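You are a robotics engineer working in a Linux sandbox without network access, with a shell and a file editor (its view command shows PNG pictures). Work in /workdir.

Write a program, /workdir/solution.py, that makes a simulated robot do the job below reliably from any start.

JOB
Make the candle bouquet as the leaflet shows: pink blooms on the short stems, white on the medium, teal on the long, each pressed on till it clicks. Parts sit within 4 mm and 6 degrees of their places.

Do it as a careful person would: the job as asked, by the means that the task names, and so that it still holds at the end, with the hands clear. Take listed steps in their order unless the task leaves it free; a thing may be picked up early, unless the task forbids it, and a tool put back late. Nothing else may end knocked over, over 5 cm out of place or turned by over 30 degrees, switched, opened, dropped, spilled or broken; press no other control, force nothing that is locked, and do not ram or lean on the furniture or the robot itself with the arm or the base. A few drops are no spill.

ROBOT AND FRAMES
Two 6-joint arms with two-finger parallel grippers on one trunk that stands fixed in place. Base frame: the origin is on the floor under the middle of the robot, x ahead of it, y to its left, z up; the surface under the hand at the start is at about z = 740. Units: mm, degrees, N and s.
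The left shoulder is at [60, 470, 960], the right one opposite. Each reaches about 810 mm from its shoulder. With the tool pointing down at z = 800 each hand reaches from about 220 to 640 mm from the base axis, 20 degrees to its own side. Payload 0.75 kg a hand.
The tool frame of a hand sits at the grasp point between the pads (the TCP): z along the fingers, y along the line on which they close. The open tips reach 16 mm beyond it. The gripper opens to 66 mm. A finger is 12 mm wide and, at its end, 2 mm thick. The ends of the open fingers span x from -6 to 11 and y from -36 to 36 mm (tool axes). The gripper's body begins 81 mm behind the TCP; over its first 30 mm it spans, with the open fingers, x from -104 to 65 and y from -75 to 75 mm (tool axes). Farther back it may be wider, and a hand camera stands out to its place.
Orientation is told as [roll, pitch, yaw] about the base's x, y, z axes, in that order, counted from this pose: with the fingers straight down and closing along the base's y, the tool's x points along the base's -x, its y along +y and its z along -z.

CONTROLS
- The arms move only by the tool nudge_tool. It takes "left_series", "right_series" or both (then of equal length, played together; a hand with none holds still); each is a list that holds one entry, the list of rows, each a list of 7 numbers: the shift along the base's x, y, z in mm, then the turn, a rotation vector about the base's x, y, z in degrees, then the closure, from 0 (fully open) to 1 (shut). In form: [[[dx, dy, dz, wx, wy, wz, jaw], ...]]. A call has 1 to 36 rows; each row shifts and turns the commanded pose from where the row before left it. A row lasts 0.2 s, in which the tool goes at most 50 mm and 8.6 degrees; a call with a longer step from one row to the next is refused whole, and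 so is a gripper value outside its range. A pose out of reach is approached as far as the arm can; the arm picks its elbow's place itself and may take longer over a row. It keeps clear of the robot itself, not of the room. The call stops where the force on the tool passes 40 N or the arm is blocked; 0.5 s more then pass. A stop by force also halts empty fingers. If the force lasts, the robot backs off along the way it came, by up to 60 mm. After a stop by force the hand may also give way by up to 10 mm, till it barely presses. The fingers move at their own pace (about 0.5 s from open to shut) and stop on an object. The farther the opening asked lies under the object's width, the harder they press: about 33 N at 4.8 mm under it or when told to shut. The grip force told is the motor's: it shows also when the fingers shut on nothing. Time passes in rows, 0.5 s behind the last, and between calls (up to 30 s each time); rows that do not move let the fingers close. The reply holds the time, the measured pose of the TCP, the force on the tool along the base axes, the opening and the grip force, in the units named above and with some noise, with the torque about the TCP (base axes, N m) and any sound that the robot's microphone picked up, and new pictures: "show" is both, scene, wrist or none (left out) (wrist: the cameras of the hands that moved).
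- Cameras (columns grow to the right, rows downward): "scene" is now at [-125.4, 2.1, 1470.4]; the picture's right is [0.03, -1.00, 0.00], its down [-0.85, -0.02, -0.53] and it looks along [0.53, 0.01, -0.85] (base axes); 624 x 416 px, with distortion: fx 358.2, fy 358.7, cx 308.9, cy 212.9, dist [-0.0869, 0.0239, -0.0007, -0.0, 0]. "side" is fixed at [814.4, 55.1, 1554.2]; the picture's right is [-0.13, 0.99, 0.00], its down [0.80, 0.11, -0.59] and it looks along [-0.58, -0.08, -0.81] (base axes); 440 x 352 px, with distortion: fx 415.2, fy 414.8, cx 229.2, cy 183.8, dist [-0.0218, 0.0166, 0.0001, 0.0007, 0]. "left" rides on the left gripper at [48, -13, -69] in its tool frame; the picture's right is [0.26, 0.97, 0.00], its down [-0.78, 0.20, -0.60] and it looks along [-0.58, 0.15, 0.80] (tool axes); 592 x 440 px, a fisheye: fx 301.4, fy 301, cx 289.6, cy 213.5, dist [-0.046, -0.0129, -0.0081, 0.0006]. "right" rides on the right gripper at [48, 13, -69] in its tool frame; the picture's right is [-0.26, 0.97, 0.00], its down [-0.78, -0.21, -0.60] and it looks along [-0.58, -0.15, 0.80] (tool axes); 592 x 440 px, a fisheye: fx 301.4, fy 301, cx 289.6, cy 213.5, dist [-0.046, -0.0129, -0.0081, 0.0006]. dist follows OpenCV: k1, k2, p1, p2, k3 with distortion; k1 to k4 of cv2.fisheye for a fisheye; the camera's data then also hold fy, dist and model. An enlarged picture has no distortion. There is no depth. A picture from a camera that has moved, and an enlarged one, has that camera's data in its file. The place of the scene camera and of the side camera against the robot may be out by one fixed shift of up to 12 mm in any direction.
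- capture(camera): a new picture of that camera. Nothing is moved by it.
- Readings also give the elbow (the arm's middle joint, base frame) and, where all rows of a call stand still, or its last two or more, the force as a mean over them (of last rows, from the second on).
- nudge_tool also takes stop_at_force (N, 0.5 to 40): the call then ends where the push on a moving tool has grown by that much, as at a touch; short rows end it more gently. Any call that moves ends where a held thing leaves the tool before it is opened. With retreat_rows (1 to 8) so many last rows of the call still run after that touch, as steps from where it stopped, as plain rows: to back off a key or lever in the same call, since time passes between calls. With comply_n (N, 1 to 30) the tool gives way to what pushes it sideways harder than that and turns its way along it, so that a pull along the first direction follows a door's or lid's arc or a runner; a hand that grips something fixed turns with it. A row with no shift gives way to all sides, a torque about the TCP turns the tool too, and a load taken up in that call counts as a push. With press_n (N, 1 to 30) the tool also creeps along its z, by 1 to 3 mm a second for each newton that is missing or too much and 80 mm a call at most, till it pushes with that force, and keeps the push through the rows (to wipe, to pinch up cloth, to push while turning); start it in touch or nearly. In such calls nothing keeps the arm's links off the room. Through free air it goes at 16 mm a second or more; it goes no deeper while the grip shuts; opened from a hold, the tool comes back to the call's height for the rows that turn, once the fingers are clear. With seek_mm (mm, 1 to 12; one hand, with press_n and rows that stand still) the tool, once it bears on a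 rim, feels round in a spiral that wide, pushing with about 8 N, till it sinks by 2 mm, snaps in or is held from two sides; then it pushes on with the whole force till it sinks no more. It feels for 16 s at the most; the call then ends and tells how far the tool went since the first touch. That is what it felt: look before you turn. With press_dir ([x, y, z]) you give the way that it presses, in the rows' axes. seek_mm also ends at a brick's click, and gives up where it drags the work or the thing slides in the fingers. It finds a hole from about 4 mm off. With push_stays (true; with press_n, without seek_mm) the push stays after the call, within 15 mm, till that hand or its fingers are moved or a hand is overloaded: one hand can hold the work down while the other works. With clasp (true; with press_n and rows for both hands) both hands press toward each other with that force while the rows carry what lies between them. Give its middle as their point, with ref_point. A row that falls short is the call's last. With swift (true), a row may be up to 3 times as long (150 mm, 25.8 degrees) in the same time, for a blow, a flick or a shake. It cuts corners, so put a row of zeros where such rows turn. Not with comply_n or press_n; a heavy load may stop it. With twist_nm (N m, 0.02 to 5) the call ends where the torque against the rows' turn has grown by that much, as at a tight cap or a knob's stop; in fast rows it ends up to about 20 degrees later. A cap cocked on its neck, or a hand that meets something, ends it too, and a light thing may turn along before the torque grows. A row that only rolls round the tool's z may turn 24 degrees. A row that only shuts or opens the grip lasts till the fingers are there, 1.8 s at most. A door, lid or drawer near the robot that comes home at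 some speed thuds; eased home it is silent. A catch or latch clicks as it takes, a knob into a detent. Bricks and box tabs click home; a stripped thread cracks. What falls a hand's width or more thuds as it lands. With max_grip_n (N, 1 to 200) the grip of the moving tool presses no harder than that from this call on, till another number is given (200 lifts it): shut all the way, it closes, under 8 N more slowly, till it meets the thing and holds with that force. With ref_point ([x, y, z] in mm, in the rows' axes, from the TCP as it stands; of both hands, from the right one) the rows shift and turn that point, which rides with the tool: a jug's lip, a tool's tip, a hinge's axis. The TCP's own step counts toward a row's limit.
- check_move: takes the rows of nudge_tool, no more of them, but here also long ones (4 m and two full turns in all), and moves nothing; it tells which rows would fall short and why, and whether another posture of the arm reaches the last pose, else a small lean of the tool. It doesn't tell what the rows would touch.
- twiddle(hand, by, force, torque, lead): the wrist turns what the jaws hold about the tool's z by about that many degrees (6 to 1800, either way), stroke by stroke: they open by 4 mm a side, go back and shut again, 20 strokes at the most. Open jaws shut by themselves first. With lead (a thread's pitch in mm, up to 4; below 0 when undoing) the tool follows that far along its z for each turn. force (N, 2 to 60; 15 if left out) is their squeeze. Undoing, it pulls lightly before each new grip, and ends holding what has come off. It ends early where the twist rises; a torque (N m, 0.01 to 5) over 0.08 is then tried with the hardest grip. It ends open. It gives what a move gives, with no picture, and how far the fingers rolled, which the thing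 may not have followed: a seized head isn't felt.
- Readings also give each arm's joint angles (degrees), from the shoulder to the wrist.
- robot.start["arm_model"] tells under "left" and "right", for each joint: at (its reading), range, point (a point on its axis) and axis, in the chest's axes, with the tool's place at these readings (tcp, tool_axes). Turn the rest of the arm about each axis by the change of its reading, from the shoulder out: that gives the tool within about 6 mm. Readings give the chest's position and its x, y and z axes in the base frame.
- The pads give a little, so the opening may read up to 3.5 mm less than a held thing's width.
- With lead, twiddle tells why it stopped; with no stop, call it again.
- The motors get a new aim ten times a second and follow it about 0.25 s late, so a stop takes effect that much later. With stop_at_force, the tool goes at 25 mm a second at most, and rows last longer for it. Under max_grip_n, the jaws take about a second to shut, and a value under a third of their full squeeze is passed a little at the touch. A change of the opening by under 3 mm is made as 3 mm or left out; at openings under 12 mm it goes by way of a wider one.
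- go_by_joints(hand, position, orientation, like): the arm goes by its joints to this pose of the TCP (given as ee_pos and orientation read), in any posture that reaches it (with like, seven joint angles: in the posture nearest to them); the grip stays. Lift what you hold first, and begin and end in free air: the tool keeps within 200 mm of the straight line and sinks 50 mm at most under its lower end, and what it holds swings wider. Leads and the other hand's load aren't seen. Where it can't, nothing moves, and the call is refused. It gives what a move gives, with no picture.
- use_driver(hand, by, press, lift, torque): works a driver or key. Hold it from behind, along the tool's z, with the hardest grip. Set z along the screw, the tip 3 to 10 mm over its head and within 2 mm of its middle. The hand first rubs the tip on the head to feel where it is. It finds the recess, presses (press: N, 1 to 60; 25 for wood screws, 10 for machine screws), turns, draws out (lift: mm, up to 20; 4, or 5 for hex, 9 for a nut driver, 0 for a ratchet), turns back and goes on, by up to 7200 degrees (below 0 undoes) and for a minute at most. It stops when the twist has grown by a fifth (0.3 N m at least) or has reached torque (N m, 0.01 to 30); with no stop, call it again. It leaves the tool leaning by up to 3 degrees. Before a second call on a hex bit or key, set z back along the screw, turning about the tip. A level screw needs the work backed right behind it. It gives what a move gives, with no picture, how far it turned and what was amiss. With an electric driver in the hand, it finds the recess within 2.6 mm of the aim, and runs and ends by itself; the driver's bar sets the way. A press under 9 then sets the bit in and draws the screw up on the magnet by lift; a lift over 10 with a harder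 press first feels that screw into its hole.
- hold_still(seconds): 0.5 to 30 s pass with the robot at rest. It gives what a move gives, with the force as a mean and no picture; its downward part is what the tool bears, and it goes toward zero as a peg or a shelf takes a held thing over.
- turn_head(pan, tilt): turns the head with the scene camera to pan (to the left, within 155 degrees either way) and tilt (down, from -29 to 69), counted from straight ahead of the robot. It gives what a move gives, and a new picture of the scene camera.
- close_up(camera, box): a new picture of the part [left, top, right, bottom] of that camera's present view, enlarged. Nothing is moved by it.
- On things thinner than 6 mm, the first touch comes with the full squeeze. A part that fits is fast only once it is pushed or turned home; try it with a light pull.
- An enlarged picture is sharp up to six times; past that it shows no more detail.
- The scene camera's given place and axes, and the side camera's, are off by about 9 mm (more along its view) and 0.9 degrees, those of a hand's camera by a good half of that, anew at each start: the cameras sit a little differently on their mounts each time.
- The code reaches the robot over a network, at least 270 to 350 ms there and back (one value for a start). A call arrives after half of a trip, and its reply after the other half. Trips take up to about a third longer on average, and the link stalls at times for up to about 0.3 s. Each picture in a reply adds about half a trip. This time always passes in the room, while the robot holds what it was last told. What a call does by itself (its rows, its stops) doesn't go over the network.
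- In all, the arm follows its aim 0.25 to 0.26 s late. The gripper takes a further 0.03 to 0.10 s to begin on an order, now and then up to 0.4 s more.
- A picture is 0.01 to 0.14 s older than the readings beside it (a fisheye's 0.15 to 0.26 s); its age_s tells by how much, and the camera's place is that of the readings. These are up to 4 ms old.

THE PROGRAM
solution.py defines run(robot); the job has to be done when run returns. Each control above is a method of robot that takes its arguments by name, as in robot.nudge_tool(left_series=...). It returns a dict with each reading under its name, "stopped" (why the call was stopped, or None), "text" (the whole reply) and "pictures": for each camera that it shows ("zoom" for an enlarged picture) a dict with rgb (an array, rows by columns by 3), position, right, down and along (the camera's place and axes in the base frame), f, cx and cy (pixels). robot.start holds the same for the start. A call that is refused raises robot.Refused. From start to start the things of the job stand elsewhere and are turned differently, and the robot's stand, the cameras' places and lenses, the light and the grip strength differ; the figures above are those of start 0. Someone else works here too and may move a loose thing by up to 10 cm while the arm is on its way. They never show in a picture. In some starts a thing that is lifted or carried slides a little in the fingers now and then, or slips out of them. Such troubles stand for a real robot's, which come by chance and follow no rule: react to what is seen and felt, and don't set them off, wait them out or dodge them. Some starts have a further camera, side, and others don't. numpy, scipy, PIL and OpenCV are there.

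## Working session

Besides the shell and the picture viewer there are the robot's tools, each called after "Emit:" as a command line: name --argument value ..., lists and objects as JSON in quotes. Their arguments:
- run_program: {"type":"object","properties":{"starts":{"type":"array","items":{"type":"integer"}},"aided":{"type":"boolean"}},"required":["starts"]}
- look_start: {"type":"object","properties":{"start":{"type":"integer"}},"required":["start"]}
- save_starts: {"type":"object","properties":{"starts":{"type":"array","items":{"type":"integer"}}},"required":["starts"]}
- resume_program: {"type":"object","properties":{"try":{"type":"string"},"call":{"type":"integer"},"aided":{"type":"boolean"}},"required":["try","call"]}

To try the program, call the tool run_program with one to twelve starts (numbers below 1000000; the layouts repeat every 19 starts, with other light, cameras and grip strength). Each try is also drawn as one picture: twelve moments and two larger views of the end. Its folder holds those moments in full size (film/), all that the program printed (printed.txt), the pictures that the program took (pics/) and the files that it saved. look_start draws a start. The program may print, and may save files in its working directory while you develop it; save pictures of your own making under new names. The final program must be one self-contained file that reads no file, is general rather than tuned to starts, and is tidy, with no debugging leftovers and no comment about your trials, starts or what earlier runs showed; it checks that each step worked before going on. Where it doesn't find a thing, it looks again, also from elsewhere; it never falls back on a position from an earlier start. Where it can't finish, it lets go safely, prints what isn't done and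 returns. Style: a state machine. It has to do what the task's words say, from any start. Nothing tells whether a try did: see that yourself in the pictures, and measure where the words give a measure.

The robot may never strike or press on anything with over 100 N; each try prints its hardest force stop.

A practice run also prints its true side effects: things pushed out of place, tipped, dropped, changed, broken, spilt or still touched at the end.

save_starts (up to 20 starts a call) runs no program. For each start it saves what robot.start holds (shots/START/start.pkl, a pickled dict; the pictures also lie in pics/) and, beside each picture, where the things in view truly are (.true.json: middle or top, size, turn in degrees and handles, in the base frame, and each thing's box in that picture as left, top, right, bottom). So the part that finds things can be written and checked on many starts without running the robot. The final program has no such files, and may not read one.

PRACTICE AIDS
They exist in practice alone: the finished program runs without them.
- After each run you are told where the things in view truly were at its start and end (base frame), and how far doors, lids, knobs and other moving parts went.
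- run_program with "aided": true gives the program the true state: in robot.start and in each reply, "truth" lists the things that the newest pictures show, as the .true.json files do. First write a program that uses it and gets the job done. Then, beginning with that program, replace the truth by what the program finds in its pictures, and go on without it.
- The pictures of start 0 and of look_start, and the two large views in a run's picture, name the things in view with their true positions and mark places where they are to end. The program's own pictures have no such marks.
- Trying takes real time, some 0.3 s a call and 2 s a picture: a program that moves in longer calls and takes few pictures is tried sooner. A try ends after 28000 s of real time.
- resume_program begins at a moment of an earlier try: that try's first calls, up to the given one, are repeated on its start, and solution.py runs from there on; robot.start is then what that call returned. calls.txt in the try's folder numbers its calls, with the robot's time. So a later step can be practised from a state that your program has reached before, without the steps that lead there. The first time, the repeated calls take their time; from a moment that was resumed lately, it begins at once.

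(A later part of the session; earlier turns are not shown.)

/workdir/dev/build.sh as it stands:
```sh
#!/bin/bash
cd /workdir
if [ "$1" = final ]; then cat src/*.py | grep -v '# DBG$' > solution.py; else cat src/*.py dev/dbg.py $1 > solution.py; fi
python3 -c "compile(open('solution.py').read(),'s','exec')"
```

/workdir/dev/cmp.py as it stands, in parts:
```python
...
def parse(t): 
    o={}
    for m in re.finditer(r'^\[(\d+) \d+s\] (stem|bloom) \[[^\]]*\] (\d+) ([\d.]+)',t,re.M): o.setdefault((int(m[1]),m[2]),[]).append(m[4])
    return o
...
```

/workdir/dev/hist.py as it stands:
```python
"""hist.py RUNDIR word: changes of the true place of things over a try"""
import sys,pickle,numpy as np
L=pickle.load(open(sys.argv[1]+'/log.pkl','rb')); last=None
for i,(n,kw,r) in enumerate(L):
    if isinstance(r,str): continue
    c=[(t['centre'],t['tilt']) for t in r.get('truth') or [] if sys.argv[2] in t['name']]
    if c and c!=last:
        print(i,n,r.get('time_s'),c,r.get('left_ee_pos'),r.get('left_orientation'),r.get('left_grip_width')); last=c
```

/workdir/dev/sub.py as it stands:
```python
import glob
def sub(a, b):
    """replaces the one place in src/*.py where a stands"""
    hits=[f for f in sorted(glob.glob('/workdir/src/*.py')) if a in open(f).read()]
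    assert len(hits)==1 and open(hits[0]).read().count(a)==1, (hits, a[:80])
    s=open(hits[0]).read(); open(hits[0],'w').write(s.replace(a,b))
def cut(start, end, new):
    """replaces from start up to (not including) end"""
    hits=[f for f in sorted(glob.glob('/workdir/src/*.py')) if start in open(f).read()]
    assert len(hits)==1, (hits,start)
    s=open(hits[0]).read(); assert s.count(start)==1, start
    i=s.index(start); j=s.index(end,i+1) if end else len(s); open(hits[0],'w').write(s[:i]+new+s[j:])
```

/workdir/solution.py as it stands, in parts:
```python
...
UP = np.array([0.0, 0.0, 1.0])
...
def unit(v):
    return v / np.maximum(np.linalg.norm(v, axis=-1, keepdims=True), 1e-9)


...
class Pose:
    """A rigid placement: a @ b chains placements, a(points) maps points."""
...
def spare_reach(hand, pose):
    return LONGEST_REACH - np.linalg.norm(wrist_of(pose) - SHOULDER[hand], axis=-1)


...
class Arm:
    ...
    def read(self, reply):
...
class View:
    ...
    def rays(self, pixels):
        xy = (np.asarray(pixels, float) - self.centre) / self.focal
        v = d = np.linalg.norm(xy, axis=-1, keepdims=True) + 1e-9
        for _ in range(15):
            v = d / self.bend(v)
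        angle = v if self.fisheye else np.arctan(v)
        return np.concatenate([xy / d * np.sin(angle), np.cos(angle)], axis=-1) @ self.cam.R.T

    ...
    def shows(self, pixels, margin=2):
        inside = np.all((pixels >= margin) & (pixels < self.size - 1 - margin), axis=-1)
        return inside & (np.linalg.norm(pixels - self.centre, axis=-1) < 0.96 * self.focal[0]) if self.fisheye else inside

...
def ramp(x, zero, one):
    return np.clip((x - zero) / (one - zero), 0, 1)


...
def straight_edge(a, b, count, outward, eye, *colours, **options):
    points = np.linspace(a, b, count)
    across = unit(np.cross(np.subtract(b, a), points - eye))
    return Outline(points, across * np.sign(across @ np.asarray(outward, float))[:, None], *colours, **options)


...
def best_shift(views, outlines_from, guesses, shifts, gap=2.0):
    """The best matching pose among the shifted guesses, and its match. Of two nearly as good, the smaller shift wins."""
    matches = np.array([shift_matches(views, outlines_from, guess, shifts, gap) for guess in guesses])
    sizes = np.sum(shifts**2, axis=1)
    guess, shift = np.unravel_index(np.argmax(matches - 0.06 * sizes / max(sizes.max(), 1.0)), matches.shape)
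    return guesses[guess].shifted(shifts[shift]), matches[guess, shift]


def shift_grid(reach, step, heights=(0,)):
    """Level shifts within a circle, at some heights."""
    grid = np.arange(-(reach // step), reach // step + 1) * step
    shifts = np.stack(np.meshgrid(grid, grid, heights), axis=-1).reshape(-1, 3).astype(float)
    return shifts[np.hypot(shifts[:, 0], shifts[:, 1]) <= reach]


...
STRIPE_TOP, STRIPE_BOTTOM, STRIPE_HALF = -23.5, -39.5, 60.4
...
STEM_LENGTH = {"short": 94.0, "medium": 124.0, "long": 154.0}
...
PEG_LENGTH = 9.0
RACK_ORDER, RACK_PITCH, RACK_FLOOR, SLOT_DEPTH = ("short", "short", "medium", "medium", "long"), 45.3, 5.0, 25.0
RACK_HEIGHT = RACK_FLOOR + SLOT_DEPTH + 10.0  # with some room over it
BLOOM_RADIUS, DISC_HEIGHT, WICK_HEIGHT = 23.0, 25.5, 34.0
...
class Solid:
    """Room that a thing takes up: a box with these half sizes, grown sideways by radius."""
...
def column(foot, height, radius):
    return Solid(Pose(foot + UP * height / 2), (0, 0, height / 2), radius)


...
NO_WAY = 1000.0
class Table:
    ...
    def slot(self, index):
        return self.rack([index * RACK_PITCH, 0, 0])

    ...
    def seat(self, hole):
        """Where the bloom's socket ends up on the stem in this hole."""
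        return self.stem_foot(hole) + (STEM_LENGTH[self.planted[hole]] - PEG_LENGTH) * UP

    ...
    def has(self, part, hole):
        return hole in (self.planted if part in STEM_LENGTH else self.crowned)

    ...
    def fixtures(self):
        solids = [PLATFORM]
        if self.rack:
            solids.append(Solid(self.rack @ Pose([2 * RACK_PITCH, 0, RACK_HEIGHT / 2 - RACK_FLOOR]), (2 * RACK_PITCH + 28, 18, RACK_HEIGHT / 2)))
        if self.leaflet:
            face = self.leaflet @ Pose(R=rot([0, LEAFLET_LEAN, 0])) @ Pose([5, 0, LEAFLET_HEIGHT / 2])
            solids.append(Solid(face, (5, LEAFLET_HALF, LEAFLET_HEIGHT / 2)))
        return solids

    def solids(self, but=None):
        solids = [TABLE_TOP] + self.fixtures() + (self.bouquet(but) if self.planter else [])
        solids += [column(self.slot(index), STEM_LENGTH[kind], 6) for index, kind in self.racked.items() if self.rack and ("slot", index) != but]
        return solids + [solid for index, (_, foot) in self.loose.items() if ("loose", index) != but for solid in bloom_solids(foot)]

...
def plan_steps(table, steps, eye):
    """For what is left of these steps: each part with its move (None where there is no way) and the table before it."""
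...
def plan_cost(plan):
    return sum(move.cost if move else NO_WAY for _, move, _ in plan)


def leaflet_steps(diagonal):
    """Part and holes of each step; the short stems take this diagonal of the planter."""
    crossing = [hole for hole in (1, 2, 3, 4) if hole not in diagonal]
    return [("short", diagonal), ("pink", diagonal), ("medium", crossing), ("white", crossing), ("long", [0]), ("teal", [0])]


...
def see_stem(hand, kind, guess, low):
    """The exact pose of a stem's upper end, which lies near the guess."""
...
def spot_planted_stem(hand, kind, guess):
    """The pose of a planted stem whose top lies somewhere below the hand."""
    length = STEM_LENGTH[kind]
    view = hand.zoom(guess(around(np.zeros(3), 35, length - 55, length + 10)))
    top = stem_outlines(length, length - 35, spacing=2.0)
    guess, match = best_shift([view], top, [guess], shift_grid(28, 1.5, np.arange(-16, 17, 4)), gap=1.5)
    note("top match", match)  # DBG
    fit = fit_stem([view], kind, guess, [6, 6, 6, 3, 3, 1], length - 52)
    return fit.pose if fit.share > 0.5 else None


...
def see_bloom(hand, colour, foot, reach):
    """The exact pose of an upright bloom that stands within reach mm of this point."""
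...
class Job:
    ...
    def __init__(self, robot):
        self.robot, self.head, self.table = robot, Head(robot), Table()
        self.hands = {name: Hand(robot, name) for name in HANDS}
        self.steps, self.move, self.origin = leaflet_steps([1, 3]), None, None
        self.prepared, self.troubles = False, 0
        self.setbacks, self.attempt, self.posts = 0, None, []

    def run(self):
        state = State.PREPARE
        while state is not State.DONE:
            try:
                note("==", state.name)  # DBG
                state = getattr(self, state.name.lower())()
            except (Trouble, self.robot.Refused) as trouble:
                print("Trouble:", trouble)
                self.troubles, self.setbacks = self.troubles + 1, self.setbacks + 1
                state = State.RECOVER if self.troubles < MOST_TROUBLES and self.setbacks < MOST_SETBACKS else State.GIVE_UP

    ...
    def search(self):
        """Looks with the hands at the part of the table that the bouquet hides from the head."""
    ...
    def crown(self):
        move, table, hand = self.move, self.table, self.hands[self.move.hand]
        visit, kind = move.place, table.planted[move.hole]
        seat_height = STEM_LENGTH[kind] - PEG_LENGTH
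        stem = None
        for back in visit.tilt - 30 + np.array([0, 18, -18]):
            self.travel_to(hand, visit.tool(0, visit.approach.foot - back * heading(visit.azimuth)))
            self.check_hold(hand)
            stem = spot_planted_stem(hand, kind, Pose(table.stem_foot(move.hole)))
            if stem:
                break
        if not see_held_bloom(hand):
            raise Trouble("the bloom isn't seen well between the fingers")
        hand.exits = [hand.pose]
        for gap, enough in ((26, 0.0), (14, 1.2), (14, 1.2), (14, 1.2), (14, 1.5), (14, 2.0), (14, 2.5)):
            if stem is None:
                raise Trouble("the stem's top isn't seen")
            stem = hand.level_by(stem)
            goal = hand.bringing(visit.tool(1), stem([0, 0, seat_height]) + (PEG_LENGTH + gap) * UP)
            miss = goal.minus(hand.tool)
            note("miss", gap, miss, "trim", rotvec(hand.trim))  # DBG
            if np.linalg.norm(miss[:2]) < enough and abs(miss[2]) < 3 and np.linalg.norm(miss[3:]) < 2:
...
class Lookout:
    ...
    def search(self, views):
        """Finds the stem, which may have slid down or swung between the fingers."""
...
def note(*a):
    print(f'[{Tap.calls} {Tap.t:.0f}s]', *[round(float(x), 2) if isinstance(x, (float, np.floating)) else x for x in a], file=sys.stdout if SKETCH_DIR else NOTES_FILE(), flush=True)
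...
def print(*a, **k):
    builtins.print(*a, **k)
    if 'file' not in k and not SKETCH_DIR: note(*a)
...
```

```bash
cd /workdir && grep -h "leaned\|jam\|Trouble\|reply nudge_tool s" runs/032_*/notes.txt | cut -c1-200; python3 dev/hist.py runs/032_start59 "long ste" | head -4 | cut -c1-200; sed -n '/move pink left/,/width/p' runs/032_start59/notes.txt | cut -c1-200 | head -40
```

```text
[115 235s] Trouble: the pink part isn't where it was seen
[38 98s] leaned [-0.9  -1.2   0.4   0.33 -0.62  0.33] [ 9.3 17.5 -2.6] 1
[82 180s] leaned [-0.4  -0.8   0.4   0.6  -0.03  0.2 ] [ 4.4 11.8 -4.4] 1
[209 409s] leaned [-2.5  -3.1  -0.3   0.29  0.15  0.05] [ 6.6 13.9 -3.1] 3
[211 412s] jam 0.0 [-1.5  -3.2   1.1  -1.21  0.96 -0.31] [ 2.1  4.6 -4.3]
[259 496s] leaned [-2.2  -3.9   1.1   0.18 -0.1  -0.  ] [ 8.3 13.9 -2.4] 0
[401 726s] leaned [-4.    3.7   0.9  -0.24 -0.36 -0.19] [ 7.1 -7.2 -2.6] 1
[39 91s] leaned [-0.6  1.4 -0.3  0.   0.   0. ] [ 5.5 -3.6  0.9] 1
[88 177s] leaned [ 0.1   1.9   0.   -0.18  0.19  0.32] [ 6.5 -3.7 -0.1] 2
[210 390s] leaned [-1.8   3.3   0.5  -0.23 -0.21 -0.24] [ 6.5 -2.9  0. ] 3
[212 393s] jam 0.0 [1.   0.6  8.7  0.51 0.54 0.11] [-2.7  0.8 -1.4]
[264 477s] leaned [-2.1   2.7  -0.1  -0.24 -0.18 -0.1 ] [ 8.2 -4.3 -0.1] 3
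[266 480s] jam 0.0 [-2.6   1.3   1.1   1.34  0.38 -1.08] [ 5.2 -3.5 -0.2]
[402 709s] leaned [-3.9  4.4  1.   0.  -0.  -0.3] [ 8.6 -3.2  0.2] 1
[35 87s] leaned [-1.    2.5   0.    0.03 -0.07 -0.53] [ 4.1 -3.1 -4.1] 2
[75 161s] leaned [-2.    2.6  -0.1  -0.28 -0.1  -0.2 ] [ 6.3 -4.  -4.4] 2
[198 371s] leaned [-2.8   3.7  -0.3  -0.35  0.23  0.36] [ 6.9 -3.8  0.5] 3
[242 445s] leaned [-3.    3.4   0.4   0.05 -0.27 -0.04] [ 7.7 -3.5  0.4] 3
[244 448s] jam 0.0 [-1.7   1.2   2.1   1.1   0.89 -0.7 ] [  2.2  -3.3 -11. ]
[367 652s] leaned [-4.    4.8   0.2   0.13  0.    0.16] [ 7.4 -3.9 -3. ] 1
0 start 0.0 [([542.0, 159.0, 822.0], 1)] [323.1, 143.2, 1044.2] [0.7, 0.5, -0.2] 66.0
385 nudge_tool 703.1 [([542.0, 159.0, 822.0], 2)] [547.9, 156.9, 870.8] [-5.7, -35.6, -44.4] 5.8
386 nudge_tool 704.8 [([542.0, 159.0, 838.0], 2)] [548.3, 157.1, 885.9] [-5.6, -35.7, -44.3] 5.8
387 nudge_tool 706.3 [([542.0, 159.0, 852.0], 2)] [548.1, 157.0, 900.5] [-5.6, -35.7, -44.3] 5.8
[160 311s] move pink left ('loose', 2) 2 35.0 -77.13 -58.09 5.32
[160 311s] == FETCH
[164 326s] bloom [-0.48  1.7   0.87  1.79 -0.16 -0.  ] 71 0.96 [0.49 1.02 0.64 0.92 0.93 1.  ]
[164 326s] station 0 seen [563.1    9.89 747.46] planned [562.  16. 740.] miss [ 0.64 -5.61  7.86  1.98 -0.12  0.02] trim [-3.84  1.1   1.72]
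[164 326s] station 1 seen [563.1    9.89 747.46] planned [562.  16. 740.] miss [  5.1  -25.11 -32.14  -0.93  -0.82   3.04] trim [-3.84  1.1   1.72]
[168 331s] bloom [-0.21  0.09  0.5  -0.46  0.14  0.  ] 71 0.96 [0.3  0.54 0.24 0.56 0.58 1.  ]
[168 331s] station 2 seen [560.27   9.85 747.09] planned [562.  16. 740.] miss [ -3.13  -0.15 -27.11   0.57   0.47  -0.2 ] trim [-4.05  1.51  1.86]
[172 337s] bloom [ 0.24 -0.81 -0.55 -0.02 -0.4  -0.  ] 102 0.88 [0.11 0.12 0.05 0.32 0.28 1.  ]
[172 337s] station 2 seen [560.68   9.32 745.96] planned [562.  16. 740.] miss [ 1.58 -1.18  0.56 -0.21 -0.84 -0.1 ] trim [-3.75  1.64  1.63]
[174 339s] bloom [-0.1  -0.35  0.25 -0.05 -0.27 -0.  ] 101 0.87 [0.1  0.12 0.05 0.31 0.27 1.  ]
[174 339s] station 2 seen [560.94   9.17 746.12] planned [562.  16. 740.] miss [-0.46 -0.63  0.62 -0.05 -0.14 -0.18] trim [-3.55  1.76  1.47]
[175 342s] width 44.0
```

```bash
cd /workdir && cp -r src dev/src_v8 && dev/build.sh final && cat > dev/lint.py <<'E'
import ast,re,collections
src=open('/workdir/solution.py').read(); tree=ast.parse(src)
loads=collections.Counter()
for n in ast.walk(tree):
    if isinstance(n,ast.Name) and isinstance(n.ctx,ast.Load): loads[n.id]+=1
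    if isinstance(n,ast.Attribute) and isinstance(n.ctx,ast.Load): loads[n.attr]+=1
for n in ast.walk(tree):
    if isinstance(n,(ast.FunctionDef,ast.ClassDef)) and not loads[n.name] and not n.name.startswith('__'): print('unused def',n.name,n.lineno)
    if isinstance(n,ast.Attribute) and isinstance(n.ctx,ast.Store) and not loads[n.attr]: print('unused attr',n.attr,n.lineno)
    if isinstance(n,(ast.Import,ast.ImportFrom)):
        for a in n.names:
            if not loads[a.asname or a.name]: print('unused import',a.name)
    if isinstance(n,ast.FunctionDef):
        l={m.id for m in ast.walk(n) if isinstance(m,ast.Name) and isinstance(m.ctx,ast.Load)}
        for m in ast.walk(n):
            if isinstance(m,ast.Name) and isinstance(m.ctx,ast.Store) and m.id not in l and m.id!='_': print('unused local',n.name,m.id,m.lineno)
        for a in n.args.args:
            if a.arg not in l and a.arg not in('self','_'): print('unused arg',n.name,a.arg,n.lineno)
for n in tree.body:
    if isinstance(n,ast.Assign):
        for m in ast.walk(n.targets[0]):
            if isinstance(m,ast.Name) and not loads[m.id]: print('unused const',m.id,m.lineno)
import builtins
defined={n.id for n in ast.walk(tree) if isinstance(n,ast.Name) and isinstance(n.ctx,ast.Store)}|{n.name for n in ast.walk(tree) if isinstance(n,(ast.FunctionDef,ast.ClassDef,ast.ExceptHandler))}|{a.arg for n in ast.walk(tree) if isinstance(n,ast.arguments) for a in n.args+[x for x in (n.vararg,n.kwarg) if x]}|{a.asname or a.name for n in ast.walk(tree) if isinstance(n,(ast.Import,ast.ImportFrom)) for a in n.names}|set(dir(builtins))
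for n in ast.walk(tree):
    if isinstance(n,ast.Name) and n.id not in defined: print('undefined',n.id,n.lineno)
print(len(src.splitlines()),'lines; longest',max(map(len,src.splitlines())), 'over140', sum(len(l)>140 for l in src.splitlines()))
E
python3 dev/lint.py; grep -n "truth\|DBG\|open(\|pickle\|print(" solution.py
```

```text
unused local spot_planted_stem match 1299
unused def on_level 316
unused def prepare 1426
unused def survey 1502
unused def inspect 1523
unused def fetch 1582
unused def plant 1634
unused def crown 1672
unused def set_down 1721
unused def give_up 1769
1865 lines; longest 164 over140 15
1157:    """An arm with its camera. Its readings lean some degrees off the truth; tool is the pose with that lean trimmed away."""
1383:                print("Trouble:", trouble)
1533:        print("The bouquet is finished.")
1775:                print("Trouble:", trouble)
1777:        print("Not done:", ", ".join(left) or "the last check")
```

```bash
cd /workdir && cat src/c_vision.py src/d_parts.py | head -370
```

```text
# ---------------------------------------------------------------- pictures and outline fitting


class Optics:
    """What is learnt of a camera: how it sits on its mount, and the gains that take away its colour cast."""

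    def __init__(self):
        self.mount, self.gains = Pose(), np.ones(3, np.float32)

    def balance(self, view, white_points):
        pixels = view.project(white_points)
        colours = view.sample(view.rgb, pixels)[view.shows(pixels)]
        colours = colours[(colours / self.gains).max(axis=1) < 250]
        if len(colours) >= 4:
            self.gains = np.clip(self.gains * np.median(colours[:, 1:2] / np.maximum(colours, 1), axis=0), 0.85, 1.15).astype(np.float32)


class View:
    """A picture with its camera. Points are in the frame of that camera's readings."""

    def __init__(self, picture, optics):
        self.picture = picture
        self.cam = Pose(picture["position"], np.array([picture["right"], picture["down"], picture["along"]]).T) @ optics.mount
        self.rgb = cv2.GaussianBlur(np.asarray(picture["rgb"], np.float32) * optics.gains, (0, 0), 0.7)
        self.size = np.array(self.rgb.shape[1::-1])
        self.focal = np.array([picture["f"], picture.get("fy", picture["f"])])
        self.centre = np.array([picture["cx"], picture["cy"]])
        self.fisheye = picture.get("model") == "fisheye"
        self.dist = np.array(picture.get("dist", np.zeros(5)), float)
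        self.hsv, self.tints = cv2.split(cv2.cvtColor(self.rgb, cv2.COLOR_RGB2HSV)), {}

    def within(self, pose):
        """The same picture, with points counted in the frame of that pose."""
        view = copy.copy(self)
        view.cam = pose.inv() @ self.cam
        return view

    def bend(self, v):
        """The lens's stretch at angle v (fisheye) or at radius v."""
        k = self.dist[:4] if self.fisheye else [self.dist[0], self.dist[1], self.dist[4]]
        return 1 + sum(c * v ** (2 * i + 2) for i, c in enumerate(k))

    def project(self, points):
        X = (np.asarray(points, float) - self.cam.p) @ self.cam.R
        r = np.hypot(X[..., 0], X[..., 1]) + 1e-9
        v = np.minimum(np.arctan2(r, X[..., 2]), 1.3) if self.fisheye else np.minimum(r / np.maximum(X[..., 2], 1e-3), 5.0)
        return X[..., :2] * (v * self.bend(v) / r)[..., None] * self.focal + self.centre

    def rays(self, pixels):
        xy = (np.asarray(pixels, float) - self.centre) / self.focal
        v = d = np.linalg.norm(xy, axis=-1, keepdims=True) + 1e-9
        for _ in range(15):
            v = d / self.bend(v)
        angle = v if self.fisheye else np.arctan(v)
        return np.concatenate([xy / d * np.sin(angle), np.cos(angle)], axis=-1) @ self.cam.R.T

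    def on_level(self, pixels, z):
        rays = self.rays(pixels)
        return self.cam.p + rays * ((z - self.cam.p[2]) / np.minimum(rays[..., 2:], -1e-3))

    def shows(self, pixels, margin=2):
        inside = np.all((pixels >= margin) & (pixels < self.size - 1 - margin), axis=-1)
        return inside & (np.linalg.norm(pixels - self.centre, axis=-1) < 0.96 * self.focal[0]) if self.fisheye else inside

    def sample(self, image, pixels):
        where = [pixels[..., 1], pixels[..., 0]]
        if image.ndim == 2:
            return map_coordinates(image, where, order=1, mode="nearest")
        return np.stack([map_coordinates(image[..., c], where, order=1, mode="nearest") for c in range(3)], axis=-1)

    def tint(self, name):
        """How well each pixel matches a colour, from 0 to 1."""
        if name not in self.tints:
            hue, saturation, value = self.hsv
            if name == "any":
                match = np.ones_like(hue)
            elif name == "dark":
                match = ramp(value, 110, 70) * ramp(value * saturation, 35, 22)
            elif name == "white":
                match = ramp(saturation, 0.36, 0.26) * ramp(value, 45, 75)
            else:
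                middle, spread, least = HUES[name]
                match = ramp(np.abs(wrap(hue - middle)), spread + 5, spread - 5) * ramp(saturation, 0.75 * least, 1.25 * least)
                match *= ramp(value * saturation, 3, 8)
            self.tints[name] = match.astype(np.float32)
        return self.tints[name]

    def tint_at(self, name, points):
        pixels = self.project(points)
        return self.sample(self.tint(name), pixels) * self.shows(pixels, 0)


HUES = {"green": (104, 46, 0.12), "teal": (183, 22, 0.35), "pink": (340, 22, 0.25), "yellow": (47, 13, 0.50), "gold": (45, 25, 0.48)}


def ramp(x, zero, one):
    return np.clip((x - zero) / (one - zero), 0, 1)


class Outline:
    """Edge points of a thing in its own frame, each with a direction pointing out of the coloured side."""

    def __init__(self, points, outward, inside, outside=None, step=0):
        self.points, self.outward = np.asarray(points, float), np.broadcast_to(outward, np.shape(points))
        self.inside, self.outside, self.step = inside, outside, step


def straight_edge(a, b, count, outward, eye, *colours, **options):
    points = np.linspace(a, b, count)
    across = unit(np.cross(np.subtract(b, a), points - eye))
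    return Outline(points, across * np.sign(across @ np.asarray(outward, float))[:, None], *colours, **options)


def ring(radius, z, count):
    angles = np.arange(count) * 2 * np.pi / count
    radial = np.c_[np.cos(angles), np.sin(angles), np.zeros(count)]
    return radius * radial + z * UP, radial


def silhouette(profile, eye, colour, spacing=1.5, low=-np.inf, high=np.inf):
    """The outline, seen from eye, of a solid turned about z; profile lists (z, radius) upward."""
    profile = np.asarray(profile, float)
    points, tangents = [], []
    for (z0, r0), (z1, r1) in zip(profile, profile[1:]):
        count = max(1, int(np.hypot(z1 - z0, r1 - r0) / spacing))
        z = z0 + (np.arange(count) + 0.5) / count * (z1 - z0)
        slope = (r1 - r0) / max(z1 - z0, 1e-6)
        r = r0 + slope * (z - z0)
        cosine = (r + slope * (eye[2] - z)) / np.hypot(eye[0], eye[1])
        for side in (-1, 1):
            angle = np.arctan2(eye[1], eye[0]) + side * np.arccos(np.clip(cosine, -1, 1))
            radial = np.c_[np.cos(angle), np.sin(angle), 0 * z]
            points.append((radial * r[:, None] + z[:, None] * UP)[np.abs(cosine) < 1])
            tangents.append((radial * slope + UP)[np.abs(cosine) < 1])
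    for z, r in profile:
        rim, radial = ring(r, z, max(16, int(2 * np.pi * r / min(spacing, 1.0))))
        points.append(rim)
        tangents.append(np.cross(UP, radial))
    points, tangents = np.vstack(points), np.vstack(tangents)
    sight = unit(points - eye)
    across = unit(np.cross(tangents, sight))
    depth = np.linspace(-1, 1, 161) ** 3 * 3 * profile[:, 1].max()

    def blocked(through):
        probe = through[:, None] + sight[:, None] * depth[None, :, None]
        solid = np.interp(probe[..., 2], profile[:, 0], profile[:, 1], left=-1, right=-1)
        return (np.hypot(probe[..., 0], probe[..., 1]) < solid).any(axis=1)

    ahead, behind = blocked(points + 0.06 * across), blocked(points - 0.25 * across)
    behind_near, ahead_far = blocked(points - 0.06 * across), blocked(points + 0.25 * across)
    sign = (behind & ~ahead).astype(float) - (ahead_far & ~behind_near)
    keep = (sign != 0) & (points[:, 2] >= low) & (points[:, 2] <= high)
    return Outline(points[keep], (across * sign[:, None])[keep], colour)


def image_normals(view, pose, outline):
    points = pose(outline.points)
    pixels = view.project(points)
    outward = outline.outward @ pose.R.T
    along = view.project(points + 0.1 * unit(np.cross(outward, points - view.cam.p))) - pixels
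    normals = unit(along[:, ::-1] * [1, -1])
    scale = np.sum((view.project(points + 0.1 * outward) - pixels) * normals, axis=1) / 0.1
    return pixels, normals * np.sign(scale)[:, None], np.maximum(np.abs(scale), 1e-3)


def edge_match(view, outline, inner, outer):
    """How much the colours at these pixels look like the two sides of the outline."""
    match = view.sample(view.tint(outline.inside), inner)
    if outline.outside:
        return match * view.sample(view.tint(outline.outside), outer)
    return match * (1 - view.sample(view.tint(outline.inside), outer))


def find_edges(view, pose, outline, reach):
    """Searches across the outline for its edge, up to reach mm. Gives pixels, normals, px per mm and found flags."""
    pixels, normals, scale = image_normals(view, pose, outline)
    half = float(np.clip(reach * np.median(scale), 2.0, 60.0))
    offsets = np.arange(-half - 1, half + 1.01, 0.5)
    line = pixels[:, None] + offsets[None, :, None] * normals[:, None]
    rgb = view.sample(view.rgb, line)
    change = rgb[:, 2:] - rgb[:, :-2]
    slope = np.linalg.norm(change, axis=-1)
    if outline.step:
        slope = slope * (outline.step * change.sum(axis=-1) > 0)
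    gap = (np.maximum(2.2, 0.45 * scale)[:, None] * normals)[:, None]
    match = edge_match(view, outline, line[:, 1:-1] - gap, line[:, 1:-1] + gap)
    peak = (slope[:, 1:-1] >= slope[:, :-2]) & (slope[:, 1:-1] > slope[:, 2:])
    strength = slope[:, 1:-1] / (np.linalg.norm(rgb[:, 2:-2], axis=-1) + 40)
    score = peak * match[:, 1:-1] * np.minimum(strength, 0.2) ** 0.7 * (strength > 0.012) * (1 - 0.4 * (offsets[2:-2] / half) ** 2)
    best, rows = score.argmax(axis=1) + 1, np.arange(len(pixels))
    a, b, c = slope[rows, best - 1], slope[rows, best], slope[rows, best + 1]
    offset = offsets[best + 1] + 0.25 * np.clip((c - a) / np.maximum(2 * b - a - c, 1e-6), -1, 1)
    edges = pixels + offset[:, None] * normals
    shown = view.shows(pixels, 3)
    return edges, normals, scale, shown & view.shows(edges, 3) & (score.max(axis=1) > 0) & (match[rows, best] > 0.3), shown


class Fit:
    """A thing's pose fitted to its outlines in some pictures, from a guess with a given spread or covariance."""

    def __init__(self, views, outlines_from, guess, spread, reaches):
        self.pose = guess
        self.covariance = np.diag(np.square(spread)) if np.ndim(spread) == 1 else spread
        self.count, self.share = 0, 0.0
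        prior = np.linalg.inv(self.covariance)
        for reach in reaches:
            residuals, jacobians, noises, shown_count = [], [], [], 0
            for view in views:
                for outline in outlines_from(self.pose.inv()(view.cam.p)):
                    if not len(outline.points):
                        continue
                    edges, normals, scale, found, shown = find_edges(view, self.pose, outline, reach)
                    shown_count += shown.sum()
                    points, edges, normals, scale = outline.points[found], edges[found], normals[found], scale[found]

                    def misfit(x):
                        return np.sum((view.project(self.pose.nudged(x)(points)) - edges) * normals, axis=1) / scale

                    residuals.append(misfit(np.zeros(6)))
                    jacobians.append(np.array([(misfit(0.05 * e) - residuals[-1]) / 0.05 for e in np.eye(6)]).T)
                    noises.append(np.hypot(0.35 / scale, 0.06))
            if sum(len(r) for r in residuals) < 6:
                self.count, self.share = 0, 0.0
                return
            r, J, noise = np.concatenate(residuals), np.vstack(jacobians), np.concatenate(noises)
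            drift, x = self.pose.minus(guess), np.zeros(6)
            for width in reach * np.array([0.6, 0.4, 0.3, 0.2, 0.15, 0.12, 0.1, 0.1]):
                sigma = np.maximum(noise, width)
                weight = 0.25 / sigma**2 / (1 + ((r + J @ x) / (1.5 * sigma)) ** 2) ** 2
                information = J.T @ (J * weight[:, None]) + prior
                x = -np.linalg.solve(information, J.T @ (weight * r) + prior @ drift)
            self.pose, self.covariance = self.pose.nudged(x), np.linalg.inv(information)
            self.count = int(np.sum(np.abs(r + J @ x) < 3 * noise))
            self.share = self.count / max(shown_count, 1)


def shift_matches(views, outlines_from, guess, shifts, gap):
    """How well the outlines match the pictures' colours, from 0 to 1, for each shift of the guess; gap is the tolerance in mm."""
    total, count = np.zeros(len(shifts)), 0
    for view in views:
        for outline in outlines_from(guess.inv()(view.cam.p)):
            if outline.step or not len(outline.points):
                continue
            pixels, normals, scale = image_normals(view, guess, outline)
            count += view.shows(pixels).sum()
            pixels, aside = view.project(guess(outline.points)[None] + shifts[:, None]), normals * np.maximum(gap * scale, 2.0)[:, None]
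            total += np.sum(edge_match(view, outline, pixels - aside, pixels + aside) * view.shows(pixels), axis=1)
    return total / max(count, 1)


def best_shift(views, outlines_from, guesses, shifts, gap=2.0):
    """The best matching pose among the shifted guesses, and its match. Of two nearly as good, the smaller shift wins."""
    matches = np.array([shift_matches(views, outlines_from, guess, shifts, gap) for guess in guesses])
    sizes = np.sum(shifts**2, axis=1)
    guess, shift = np.unravel_index(np.argmax(matches - 0.06 * sizes / max(sizes.max(), 1.0)), matches.shape)
    return guesses[guess].shifted(shifts[shift]), matches[guess, shift]


def shift_grid(reach, step, heights=(0,)):
    """Level shifts within a circle, at some heights."""
    grid = np.arange(-(reach // step), reach // step + 1) * step
    shifts = np.stack(np.meshgrid(grid, grid, heights), axis=-1).reshape(-1, 3).astype(float)
    return shifts[np.hypot(shifts[:, 0], shifts[:, 1]) <= reach]


def shifts_across(view, point, reach, step, depths=(0,)):
    """A grid of shifts across the line of sight to a point, at some depths along it."""
    return shift_grid(reach, step, depths) @ turn_onto(view.cam.R[:, 2], point - view.cam.p).dot(view.cam.R).T


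def enlarge(robot, camera, view, points, optics, margin=8.0):
    """A close-up of the part of a camera's view that holds these points."""
    pixels = np.clip(view.project(points), 0, view.size - 1)
    shape = np.ones(2) if view.fisheye else view.size / view.size[0]
    half = shape * np.clip(np.max((np.ptp(pixels, axis=0) / 2 + margin) / shape), view.size[0] / 12, np.min(view.size / shape) / 2)
    middle = np.clip((pixels.min(axis=0) + pixels.max(axis=0)) / 2, half, view.size - half)
    box = np.round(np.r_[middle - half, middle + half]).astype(int)
    return View(robot.close_up(camera=camera, box=box.tolist())["pictures"]["zoom"], optics)


def stitch(views, optics):
    """One picture made of close-ups of the same camera."""
    focal = min(view.focal[0] for view in views)
    low = np.min([-view.centre * focal / view.focal for view in views], axis=0)
    size = (np.max([(view.size - view.centre) * focal / view.focal for view in views], axis=0) - low).astype(int)
    canvas = np.zeros((size[1], size[0], 3), np.uint8)
    for view in views:
        scale = focal / view.focal
        cv2.warpAffine(np.ascontiguousarray(view.picture["rgb"], np.uint8), np.c_[np.diag(scale), -view.centre * scale - low],
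                       canvas.shape[1::-1], canvas, cv2.INTER_LINEAR, cv2.BORDER_TRANSPARENT)
    return View(dict(views[0].picture, rgb=canvas, f=focal, fy=focal, cx=-low[0], cy=-low[1]), optics)


# ---------------------------------------------------------------- the parts' shapes

TABLE_Z = 740.0
PLANTER_HALF, PLANTER_HEIGHT, HOLE_PITCH, HOLE_DEPTH = 60.0, 60.0, 36.0, 40.0
STRIPE_TOP, STRIPE_BOTTOM, STRIPE_HALF = -23.5, -39.5, 60.4
HOLES = np.array([[0, 0, 0], [1, 1, 0], [-1, 1, 0], [-1, -1, 0], [1, -1, 0]]) * HOLE_PITCH
PLAIN_TOP = np.array([(x, y, 0) for x in (-50, -18, 18, 50) for y in (-50, -18, 18, 50)])
STEM_LENGTH = {"short": 94.0, "medium": 124.0, "long": 154.0}
BLOOM_FOR = {"short": "pink", "medium": "white", "long": "teal"}
PEG_LENGTH = 9.0
RACK_ORDER, RACK_PITCH, RACK_FLOOR, SLOT_DEPTH = ("short", "short", "medium", "medium", "long"), 45.3, 5.0, 25.0
RACK_HEIGHT = RACK_FLOOR + SLOT_DEPTH + 10.0  # with some room over it
BLOOM_RADIUS, DISC_HEIGHT, WICK_HEIGHT = 23.0, 25.5, 34.0
DISC_PROFILE = [(24.4, 6.36), (25.8, 6.07), (26.7, 0.8)]
CALYX_PROFILE = [(0.0, 13.55), (10.0, 18.1), (10.5, 21.0), (18.0, 23.0)]
LEAFLET_HALF, LEAFLET_HEIGHT, LEAFLET_LEAN = 210.0, 282.0, 20.0


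def finger_outlines(eye):
    """Silhouette edges of the two open fingers in the tool frame."""
    outlines = []
    for side in (-1, 1):
        near, far, base, outer, flank = (np.array([x, side * (y + FULL_OPENING / 2), z]) for x, y, z in (
            (4.65, 0, 16), (-4.65, 0, 16), (-15, 0, -32.8), (4.65, 2.2, 16), (12.5, 19.1, -22.8)))
        edges = [(outer, flank, 16, (1, side, 1)), (near, far, 8, (0, -side, 1)), (far, base, 16, (-1, -side, 0))]
        for a, b, count, outward in edges[:2] if side * eye[1] > 0 else edges:
            outlines.append(straight_edge(a + 0.1 * (b - a), b - 0.1 * (b - a), count, outward, eye, "dark"))
    return outlines


def stem_outlines(length, low=-np.inf, high=np.inf, spacing=1.5):
    """A stem's frame has its origin at the foot."""
    profile = [(0, 1.2), (4, 3), (length - 16, 3), (length - 11, 6.92), (length - 9, 6.92), (length - 8.99, 3), (length - 2, 3), (length, 2)]
    return lambda eye: [silhouette(profile, eye, "green", spacing, low, high)]


def disc_outlines(eye):
    """The yellow middle of a bloom. A bloom's frame has its origin at the mouth of the socket."""
    return [silhouette(DISC_PROFILE, eye, "gold", spacing=0.6)]


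def bloom_outlines(eye):
    return disc_outlines(eye) + [silhouette(CALYX_PROFILE, eye, "green", spacing=1.0, high=7.0)]


def planter_outlines(free_holes=()):
    """The planter's frame has its origin in the middle of the top."""

    def outlines_from(eye):
        outlines, half = [], PLANTER_HALF
        faces = [heading(90 * k) for k in range(4)]
        facing = [(eye - half * n) @ n / np.linalg.norm(eye - half * n) for n in faces]
        for k, n in enumerate(faces):
            t = np.cross(UP, n)
            a, b = half * n - 0.94 * half * t, half * n + 0.94 * half * t
            if facing[k] < -0.02:
                outlines.append(straight_edge(a, b, 24, n - UP * 1e-3, eye, "white"))
            if facing[k] > 0.12:
                outlines.append(straight_edge(a, b, 16, -UP, eye, "white", "white", step=-1))
                for z, outward in ((STRIPE_TOP, UP), (STRIPE_BOTTOM, -UP)):
                    shift = z * UP + (STRIPE_HALF - half) * n
                    outlines.append(straight_edge(a + shift, b + shift, 20, outward, eye, "teal", "white"))
                for side in (-1, 1):
                    if facing[(k + side) % 4] < -0.02:
                        corner = half * (n + side * t)
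                        outlines.append(straight_edge(corner - 2 * UP, corner + (STRIPE_TOP + 2) * UP, 6, side * t, eye, "white"))
                        outlines.append(straight_edge(corner + (STRIPE_TOP - 2) * UP, corner + (STRIPE_BOTTOM + 2) * UP, 6, side * t, eye, "teal"))
        for hole in HOLES[list(free_holes)]:
            sight = unit(eye - hole)
            if sight[2] > 0.55:
                rim, radial = ring(3.3, -2.0, 14)
                seen = (radial @ sight < 0.1) | (sight[2] > 0.76)
                outlines.append(Outline(hole + rim[seen], radial[seen], "any", "white", step=1))
        return outlines

    return outlines_from
```

```bash
cd /workdir && grep -n "rays\|on_level" solution.py dev/*.py | head; awk 'length>140 {print FILENAME":"FNR": "$0}' src/*.py | grep -v "# DBG$"
```

```text
solution.py:53:    azimuth, tilt = np.broadcast_arrays(azimuth, np.radians(tilt))
solution.py:308:    def rays(self, pixels):
solution.py:316:    def on_level(self, pixels, z):
solution.py:317:        rays = self.rays(pixels)
solution.py:318:        return self.cam.p + rays * ((z - self.cam.p[2]) / np.minimum(rays[..., 2:], -1e-3))
dev/base.py:49:def rays_cam(pic,u):
dev/e7.py:37:            c=np.argwhere(w).mean(axis=0)[::-1]; D=v.cam.p+v.rays(c)*np.linalg.norm(P+25*UP-v.cam.p)
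dev/solution_devbuild.py:53:    azimuth, tilt = np.broadcast_arrays(azimuth, np.radians(tilt))
dev/solution_devbuild.py:298:    def rays(self, pixels):
dev/solution_devbuild.py:306:    def on_level(self, pixels, z):
src/d_parts.py:33:     profile = [(0, 1.2), (4, 3), (length - 16, 3), (length - 11, 6.92), (length - 9, 6.92), (length - 8.99, 3), (length - 2, 3), (length, 2)]
src/d_parts.py:67:                         outlines.append(straight_edge(corner + (STRIPE_TOP - 2) * UP, corner + (STRIPE_BOTTOM + 2) * UP, 6, side * t, eye, "teal"))
src/d_parts.py:131:     spheres += [(48, camera, -69, 12), (53, camera, -82, 14), (32, camera, -88, 12), (-85, 8, -120, 28), (-85, -8, -120, 28), (-45, 0, -115, 20)]
src/f_plan.py:71:         return max([self.planter.p[2]] + [self.seat(hole)[2] + (WICK_HEIGHT if hole in self.crowned else PEG_LENGTH) for hole in self.planted])
src/f_plan.py:87:             solids.append(Solid(self.rack @ Pose([2 * RACK_PITCH, 0, RACK_HEIGHT / 2 - RACK_FLOOR]), (2 * RACK_PITCH + 28, 18, RACK_HEIGHT / 2)))
src/f_plan.py:95:         solids += [column(self.slot(index), STEM_LENGTH[kind], 6) for index, kind in self.racked.items() if self.rack and ("slot", index) != but]
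src/f_plan.py:140:         cost = np.where(usable, 3 * ramp(spare, 35, 0) ** 2 + 3 * ramp(wrist, 27, 10) ** 2 + ramp(q[..., 1].max(axis=-1), 64, 69) + 0.5 * (turns / 60) ** 2, NO_WAY)
src/f_plan.py:156:                 cost[usable] += 3 * (np.linalg.norm(np.cross(toward, unit(eye - self.foot)), axis=-1) < radii + 4).any(axis=-1).mean(axis=-1)
src/f_plan.py:268:     awkward[(room < 55) | (spots[:, 0] < 250) | (spots[:, 0] > table.planter.p[0] + 30) | (np.abs(spots[:, 1] - table.planter.p[1]) > 230)] = NO_WAY
src/f_plan.py:277:     turns, tilts, distances = (a.ravel() for a in np.meshgrid(np.arange(-80.0, 81.0, 8.0), [0.0, 8.0, 16.0, 24.0, 32.0], [230.0, 270.0, 320.0]))
src/f_plan.py:286:     cost = 2 * ramp(spare_reach(hand, poses), 30, 0) ** 2 + ramp(q[:, 4], 25, 10) + ((tilts[usable] - 16) / 20) ** 2 + distances[usable] / 150
src/h_job.py:207:             self.steps = min((leaflet_steps(diagonal) for diagonal in ([1, 3], [2, 4])), key=lambda steps: plan_cost(plan_steps(table, steps, eye)))
src/h_job.py:268:             seen = see_stem(hand, part, seen, max(RACK_HEIGHT, STEM_LENGTH[part] - 85)) if stem else see_bloom(hand, part, seen.p, 8 if station else 12)
src/h_job.py:454:         left = [f"{part} {'stem' if part in STEM_LENGTH else 'bloom'}" for part, holes in self.steps for hole in holes if not self.table.has(part, hole)]
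src/h_job.py:514:         fit = (self.found and self.fit(views, holder.held, shift_grid(6, 1.0, (-4, -2, 0, 2, 4)), [3, 3, 3, 1.5, 1.5, 1])) or self.search(views)
```

```bash
cd /workdir && cat > /tmp/ed.py <<'E'
exec(open('dev/sub.py').read())
cut("    def rays(self, pixels):","    def shows(self, pixels","")
sub('''    guess, match = best_shift([view], top, [guess], shift_grid(28, 1.5, np.arange(-16, 17, 4)), gap=1.5)
    note("top match", match)  # DBG
''','''    guess, _ = best_shift([view], top, [guess], shift_grid(28, 1.5, np.arange(-16, 17, 4)), gap=1.5)
''')
sub('''    profile = [(0, 1.2), (4, 3), (length - 16, 3), (length - 11, 6.92), (length - 9, 6.92), (length - 8.99, 3), (length - 2, 3), (length, 2)]
''','''    collar = [(length - 16, 3), (length - 11, 6.92), (length - 9, 6.92), (length - 8.99, 3)]
    profile = [(0, 1.2), (4, 3), *collar, (length - 2, 3), (length, 2)]
''')
sub('''                        outlines.append(straight_edge(corner - 2 * UP, corner + (STRIPE_TOP + 2) * UP, 6, side * t, eye, "white"))
                        outlines.append(straight_edge(corner + (STRIPE_TOP - 2) * UP, corner + (STRIPE_BOTTOM + 2) * UP, 6, side * t, eye, "teal"))
''','''                        for top, bottom, colour in ((0, STRIPE_TOP, "white"), (STRIPE_TOP, STRIPE_BOTTOM, "teal")):
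                            outlines.append(straight_edge(corner + (top - 2) * UP, corner + (bottom + 2) * UP, 6, side * t, eye, colour))
''')
sub('''    spheres += [(48, camera, -69, 12), (53, camera, -82, 14), (32, camera, -88, 12), (-85, 8, -120, 28), (-85, -8, -120, 28), (-45, 0, -115, 20)]
''','''    spheres += [(48, camera, -69, 12), (53, camera, -82, 14), (32, camera, -88, 12)]
    spheres += [(-85, 8, -120, 28), (-85, -8, -120, 28), (-45, 0, -115, 20)]
''')
sub('''        return max([self.planter.p[2]] + [self.seat(hole)[2] + (WICK_HEIGHT if hole in self.crowned else PEG_LENGTH) for hole in self.planted])
''','''        tops = [self.seat(hole)[2] + (WICK_HEIGHT if hole in self.crowned else PEG_LENGTH) for hole in self.planted]
        return max([self.planter.p[2]] + tops)
''')
sub('''            solids.append(Solid(self.rack @ Pose([2 * RACK_PITCH, 0, RACK_HEIGHT / 2 - RACK_FLOOR]), (2 * RACK_PITCH + 28, 18, RACK_HEIGHT / 2)))
''','''            middle = self.rack @ Pose([2 * RACK_PITCH, 0, RACK_HEIGHT / 2 - RACK_FLOOR])
            solids.append(Solid(middle, (2 * RACK_PITCH + 28, 18, RACK_HEIGHT / 2)))
''')
sub('''        solids += [column(self.slot(index), STEM_LENGTH[kind], 6) for index, kind in self.racked.items() if self.rack and ("slot", index) != but]
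''','''        if self.rack:
            solids += [column(self.slot(index), STEM_LENGTH[kind], 6) for index, kind in self.racked.items() if ("slot", index) != but]
''')
sub('''        cost = np.where(usable, 3 * ramp(spare, 35, 0) ** 2 + 3 * ramp(wrist, 27, 10) ** 2 + ramp(q[..., 1].max(axis=-1), 64, 69) + 0.5 * (turns / 60) ** 2, NO_WAY)
''','''        strain = 3 * ramp(spare, 35, 0) ** 2 + 3 * ramp(wrist, 27, 10) ** 2 + ramp(q[..., 1].max(axis=-1), 64, 69)
        cost = np.where(usable, strain + 0.5 * (turns / 60) ** 2, NO_WAY)
''')
sub('''                cost[usable] += 3 * (np.linalg.norm(np.cross(toward, unit(eye - self.foot)), axis=-1) < radii + 4).any(axis=-1).mean(axis=-1)
''','''                in_the_way = np.linalg.norm(np.cross(toward, unit(eye - self.foot)), axis=-1) < radii + 4
                cost[usable] += 3 * in_the_way.any(axis=-1).mean(axis=-1)
''')
sub('''    awkward[(room < 55) | (spots[:, 0] < 250) | (spots[:, 0] > table.planter.p[0] + 30) | (np.abs(spots[:, 1] - table.planter.p[1]) > 230)] = NO_WAY
''','''    behind, aside, _ = (spots - table.planter.p).T
    awkward[(room < 55) | (spots[:, 0] < 250) | (behind > 30) | (np.abs(aside) > 230)] = NO_WAY
''')
sub('''    turns, tilts, distances = (a.ravel() for a in np.meshgrid(np.arange(-80.0, 81.0, 8.0), [0.0, 8.0, 16.0, 24.0, 32.0], [230.0, 270.0, 320.0]))
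''','''    choices = np.meshgrid(np.arange(-80.0, 81.0, 8.0), np.arange(0.0, 33.0, 8.0), [230.0, 270.0, 320.0])
    turns, tilts, distances = (choice.ravel() for choice in choices)
''')
sub('''    cost = 2 * ramp(spare_reach(hand, poses), 30, 0) ** 2 + ramp(q[:, 4], 25, 10) + ((tilts[usable] - 16) / 20) ** 2 + distances[usable] / 150
''','''    cost = 2 * ramp(spare_reach(hand, poses), 30, 0) ** 2 + ramp(q[:, 4], 25, 10)
    cost += ((tilts[usable] - 16) / 20) ** 2 + distances[usable] / 150
''')
sub('''            self.steps = min((leaflet_steps(diagonal) for diagonal in ([1, 3], [2, 4])), key=lambda steps: plan_cost(plan_steps(table, steps, eye)))
''','''            self.steps = min(map(leaflet_steps, DIAGONALS), key=lambda steps: plan_cost(plan_steps(table, steps, eye)))
''')
sub("leaflet_steps([1, 3]), None, None","leaflet_steps(DIAGONALS[0]), None, None")
sub("PLAIN_TOP = np.array(","DIAGONALS = ([1, 3], [2, 4])\nPLAIN_TOP = np.array(")
sub('''    crossing = [hole for hole in (1, 2, 3, 4) if hole not in diagonal]
''','''    crossing = next(other for other in DIAGONALS if other != diagonal)
''')
sub('''            seen = see_stem(hand, part, seen, max(RACK_HEIGHT, STEM_LENGTH[part] - 85)) if stem else see_bloom(hand, part, seen.p, 8 if station else 12)
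''','''            if stem:
                seen = see_stem(hand, part, seen, max(RACK_HEIGHT, STEM_LENGTH[part] - 85))
            else:
                seen = see_bloom(hand, part, seen.p, 8 if station else 12)
''')
sub('''        left = [f"{part} {'stem' if part in STEM_LENGTH else 'bloom'}" for part, holes in self.steps for hole in holes if not self.table.has(part, hole)]
        print("Not done:", ", ".join(left) or "the last check")
''','''        left = [part for part, holes in self.steps for hole in holes if not self.table.has(part, hole)]
        print("Not done:", ", ".join(part + (" stem" if part in STEM_LENGTH else " bloom") for part in left) or "the last check")
''')
sub('''        fit = (self.found and self.fit(views, holder.held, shift_grid(6, 1.0, (-4, -2, 0, 2, 4)), [3, 3, 3, 1.5, 1.5, 1])) or self.search(views)
''','''        fit = self.found and self.fit(views, holder.held, shift_grid(6, 1.0, (-4, -2, 0, 2, 4)), [3, 3, 3, 1.5, 1.5, 1])
        fit = fit or self.search(views)
''')
sub('''            except (Trouble, self.robot.Refused) as trouble:
                print("Trouble:", trouble)
                self.troubles,''','''            except self.mishaps as trouble:
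                print("Trouble:", trouble)
                self.troubles,''')
sub('''            except (Trouble, self.robot.Refused) as trouble:
                print("Trouble:", trouble)
        left''','''            except self.mishaps as trouble:
                print("Trouble:", trouble)
        left''')
sub('''        self.setbacks, self.attempt, self.posts = 0, None, []

    def run''','''        self.setbacks, self.attempt, self.posts = 0, None, []
        self.mishaps = (Trouble, robot.Refused, ValueError)  # a fit to a useless picture ends in ValueError

    def run''')
E
python3 /tmp/ed.py && dev/build.sh final && python3 dev/lint.py && python3 -c "
import importlib.util,time
s=importlib.util.spec_from_file_location('s','solution.py'); m=importlib.util.module_from_spec(s); s.loader.exec_module(m); print(m.leaflet_steps(m.DIAGONALS[1]))"; sed -n 1,12p solution.py
```

```text
unused def prepare 1426
unused def survey 1502
unused def inspect 1523
unused def fetch 1582
unused def plant 1637
unused def crown 1675
unused def set_down 1724
unused def give_up 1772
1869 lines; longest 139 over140 0
[('short', [2, 4]), ('pink', [2, 4]), ('medium', [1, 3]), ('white', [1, 3]), ('long', [0]), ('teal', [0])]
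"""Builds the candle bouquet: stems into the planter, blooms onto the stems, in the leaflet's order."""
import copy
import enum
import itertools

import cv2
import numpy as np
from scipy.ndimage import map_coordinates
from scipy.spatial.transform import Rotation

# ---------------------------------------------------------------- small geometry (mm, degrees)
```

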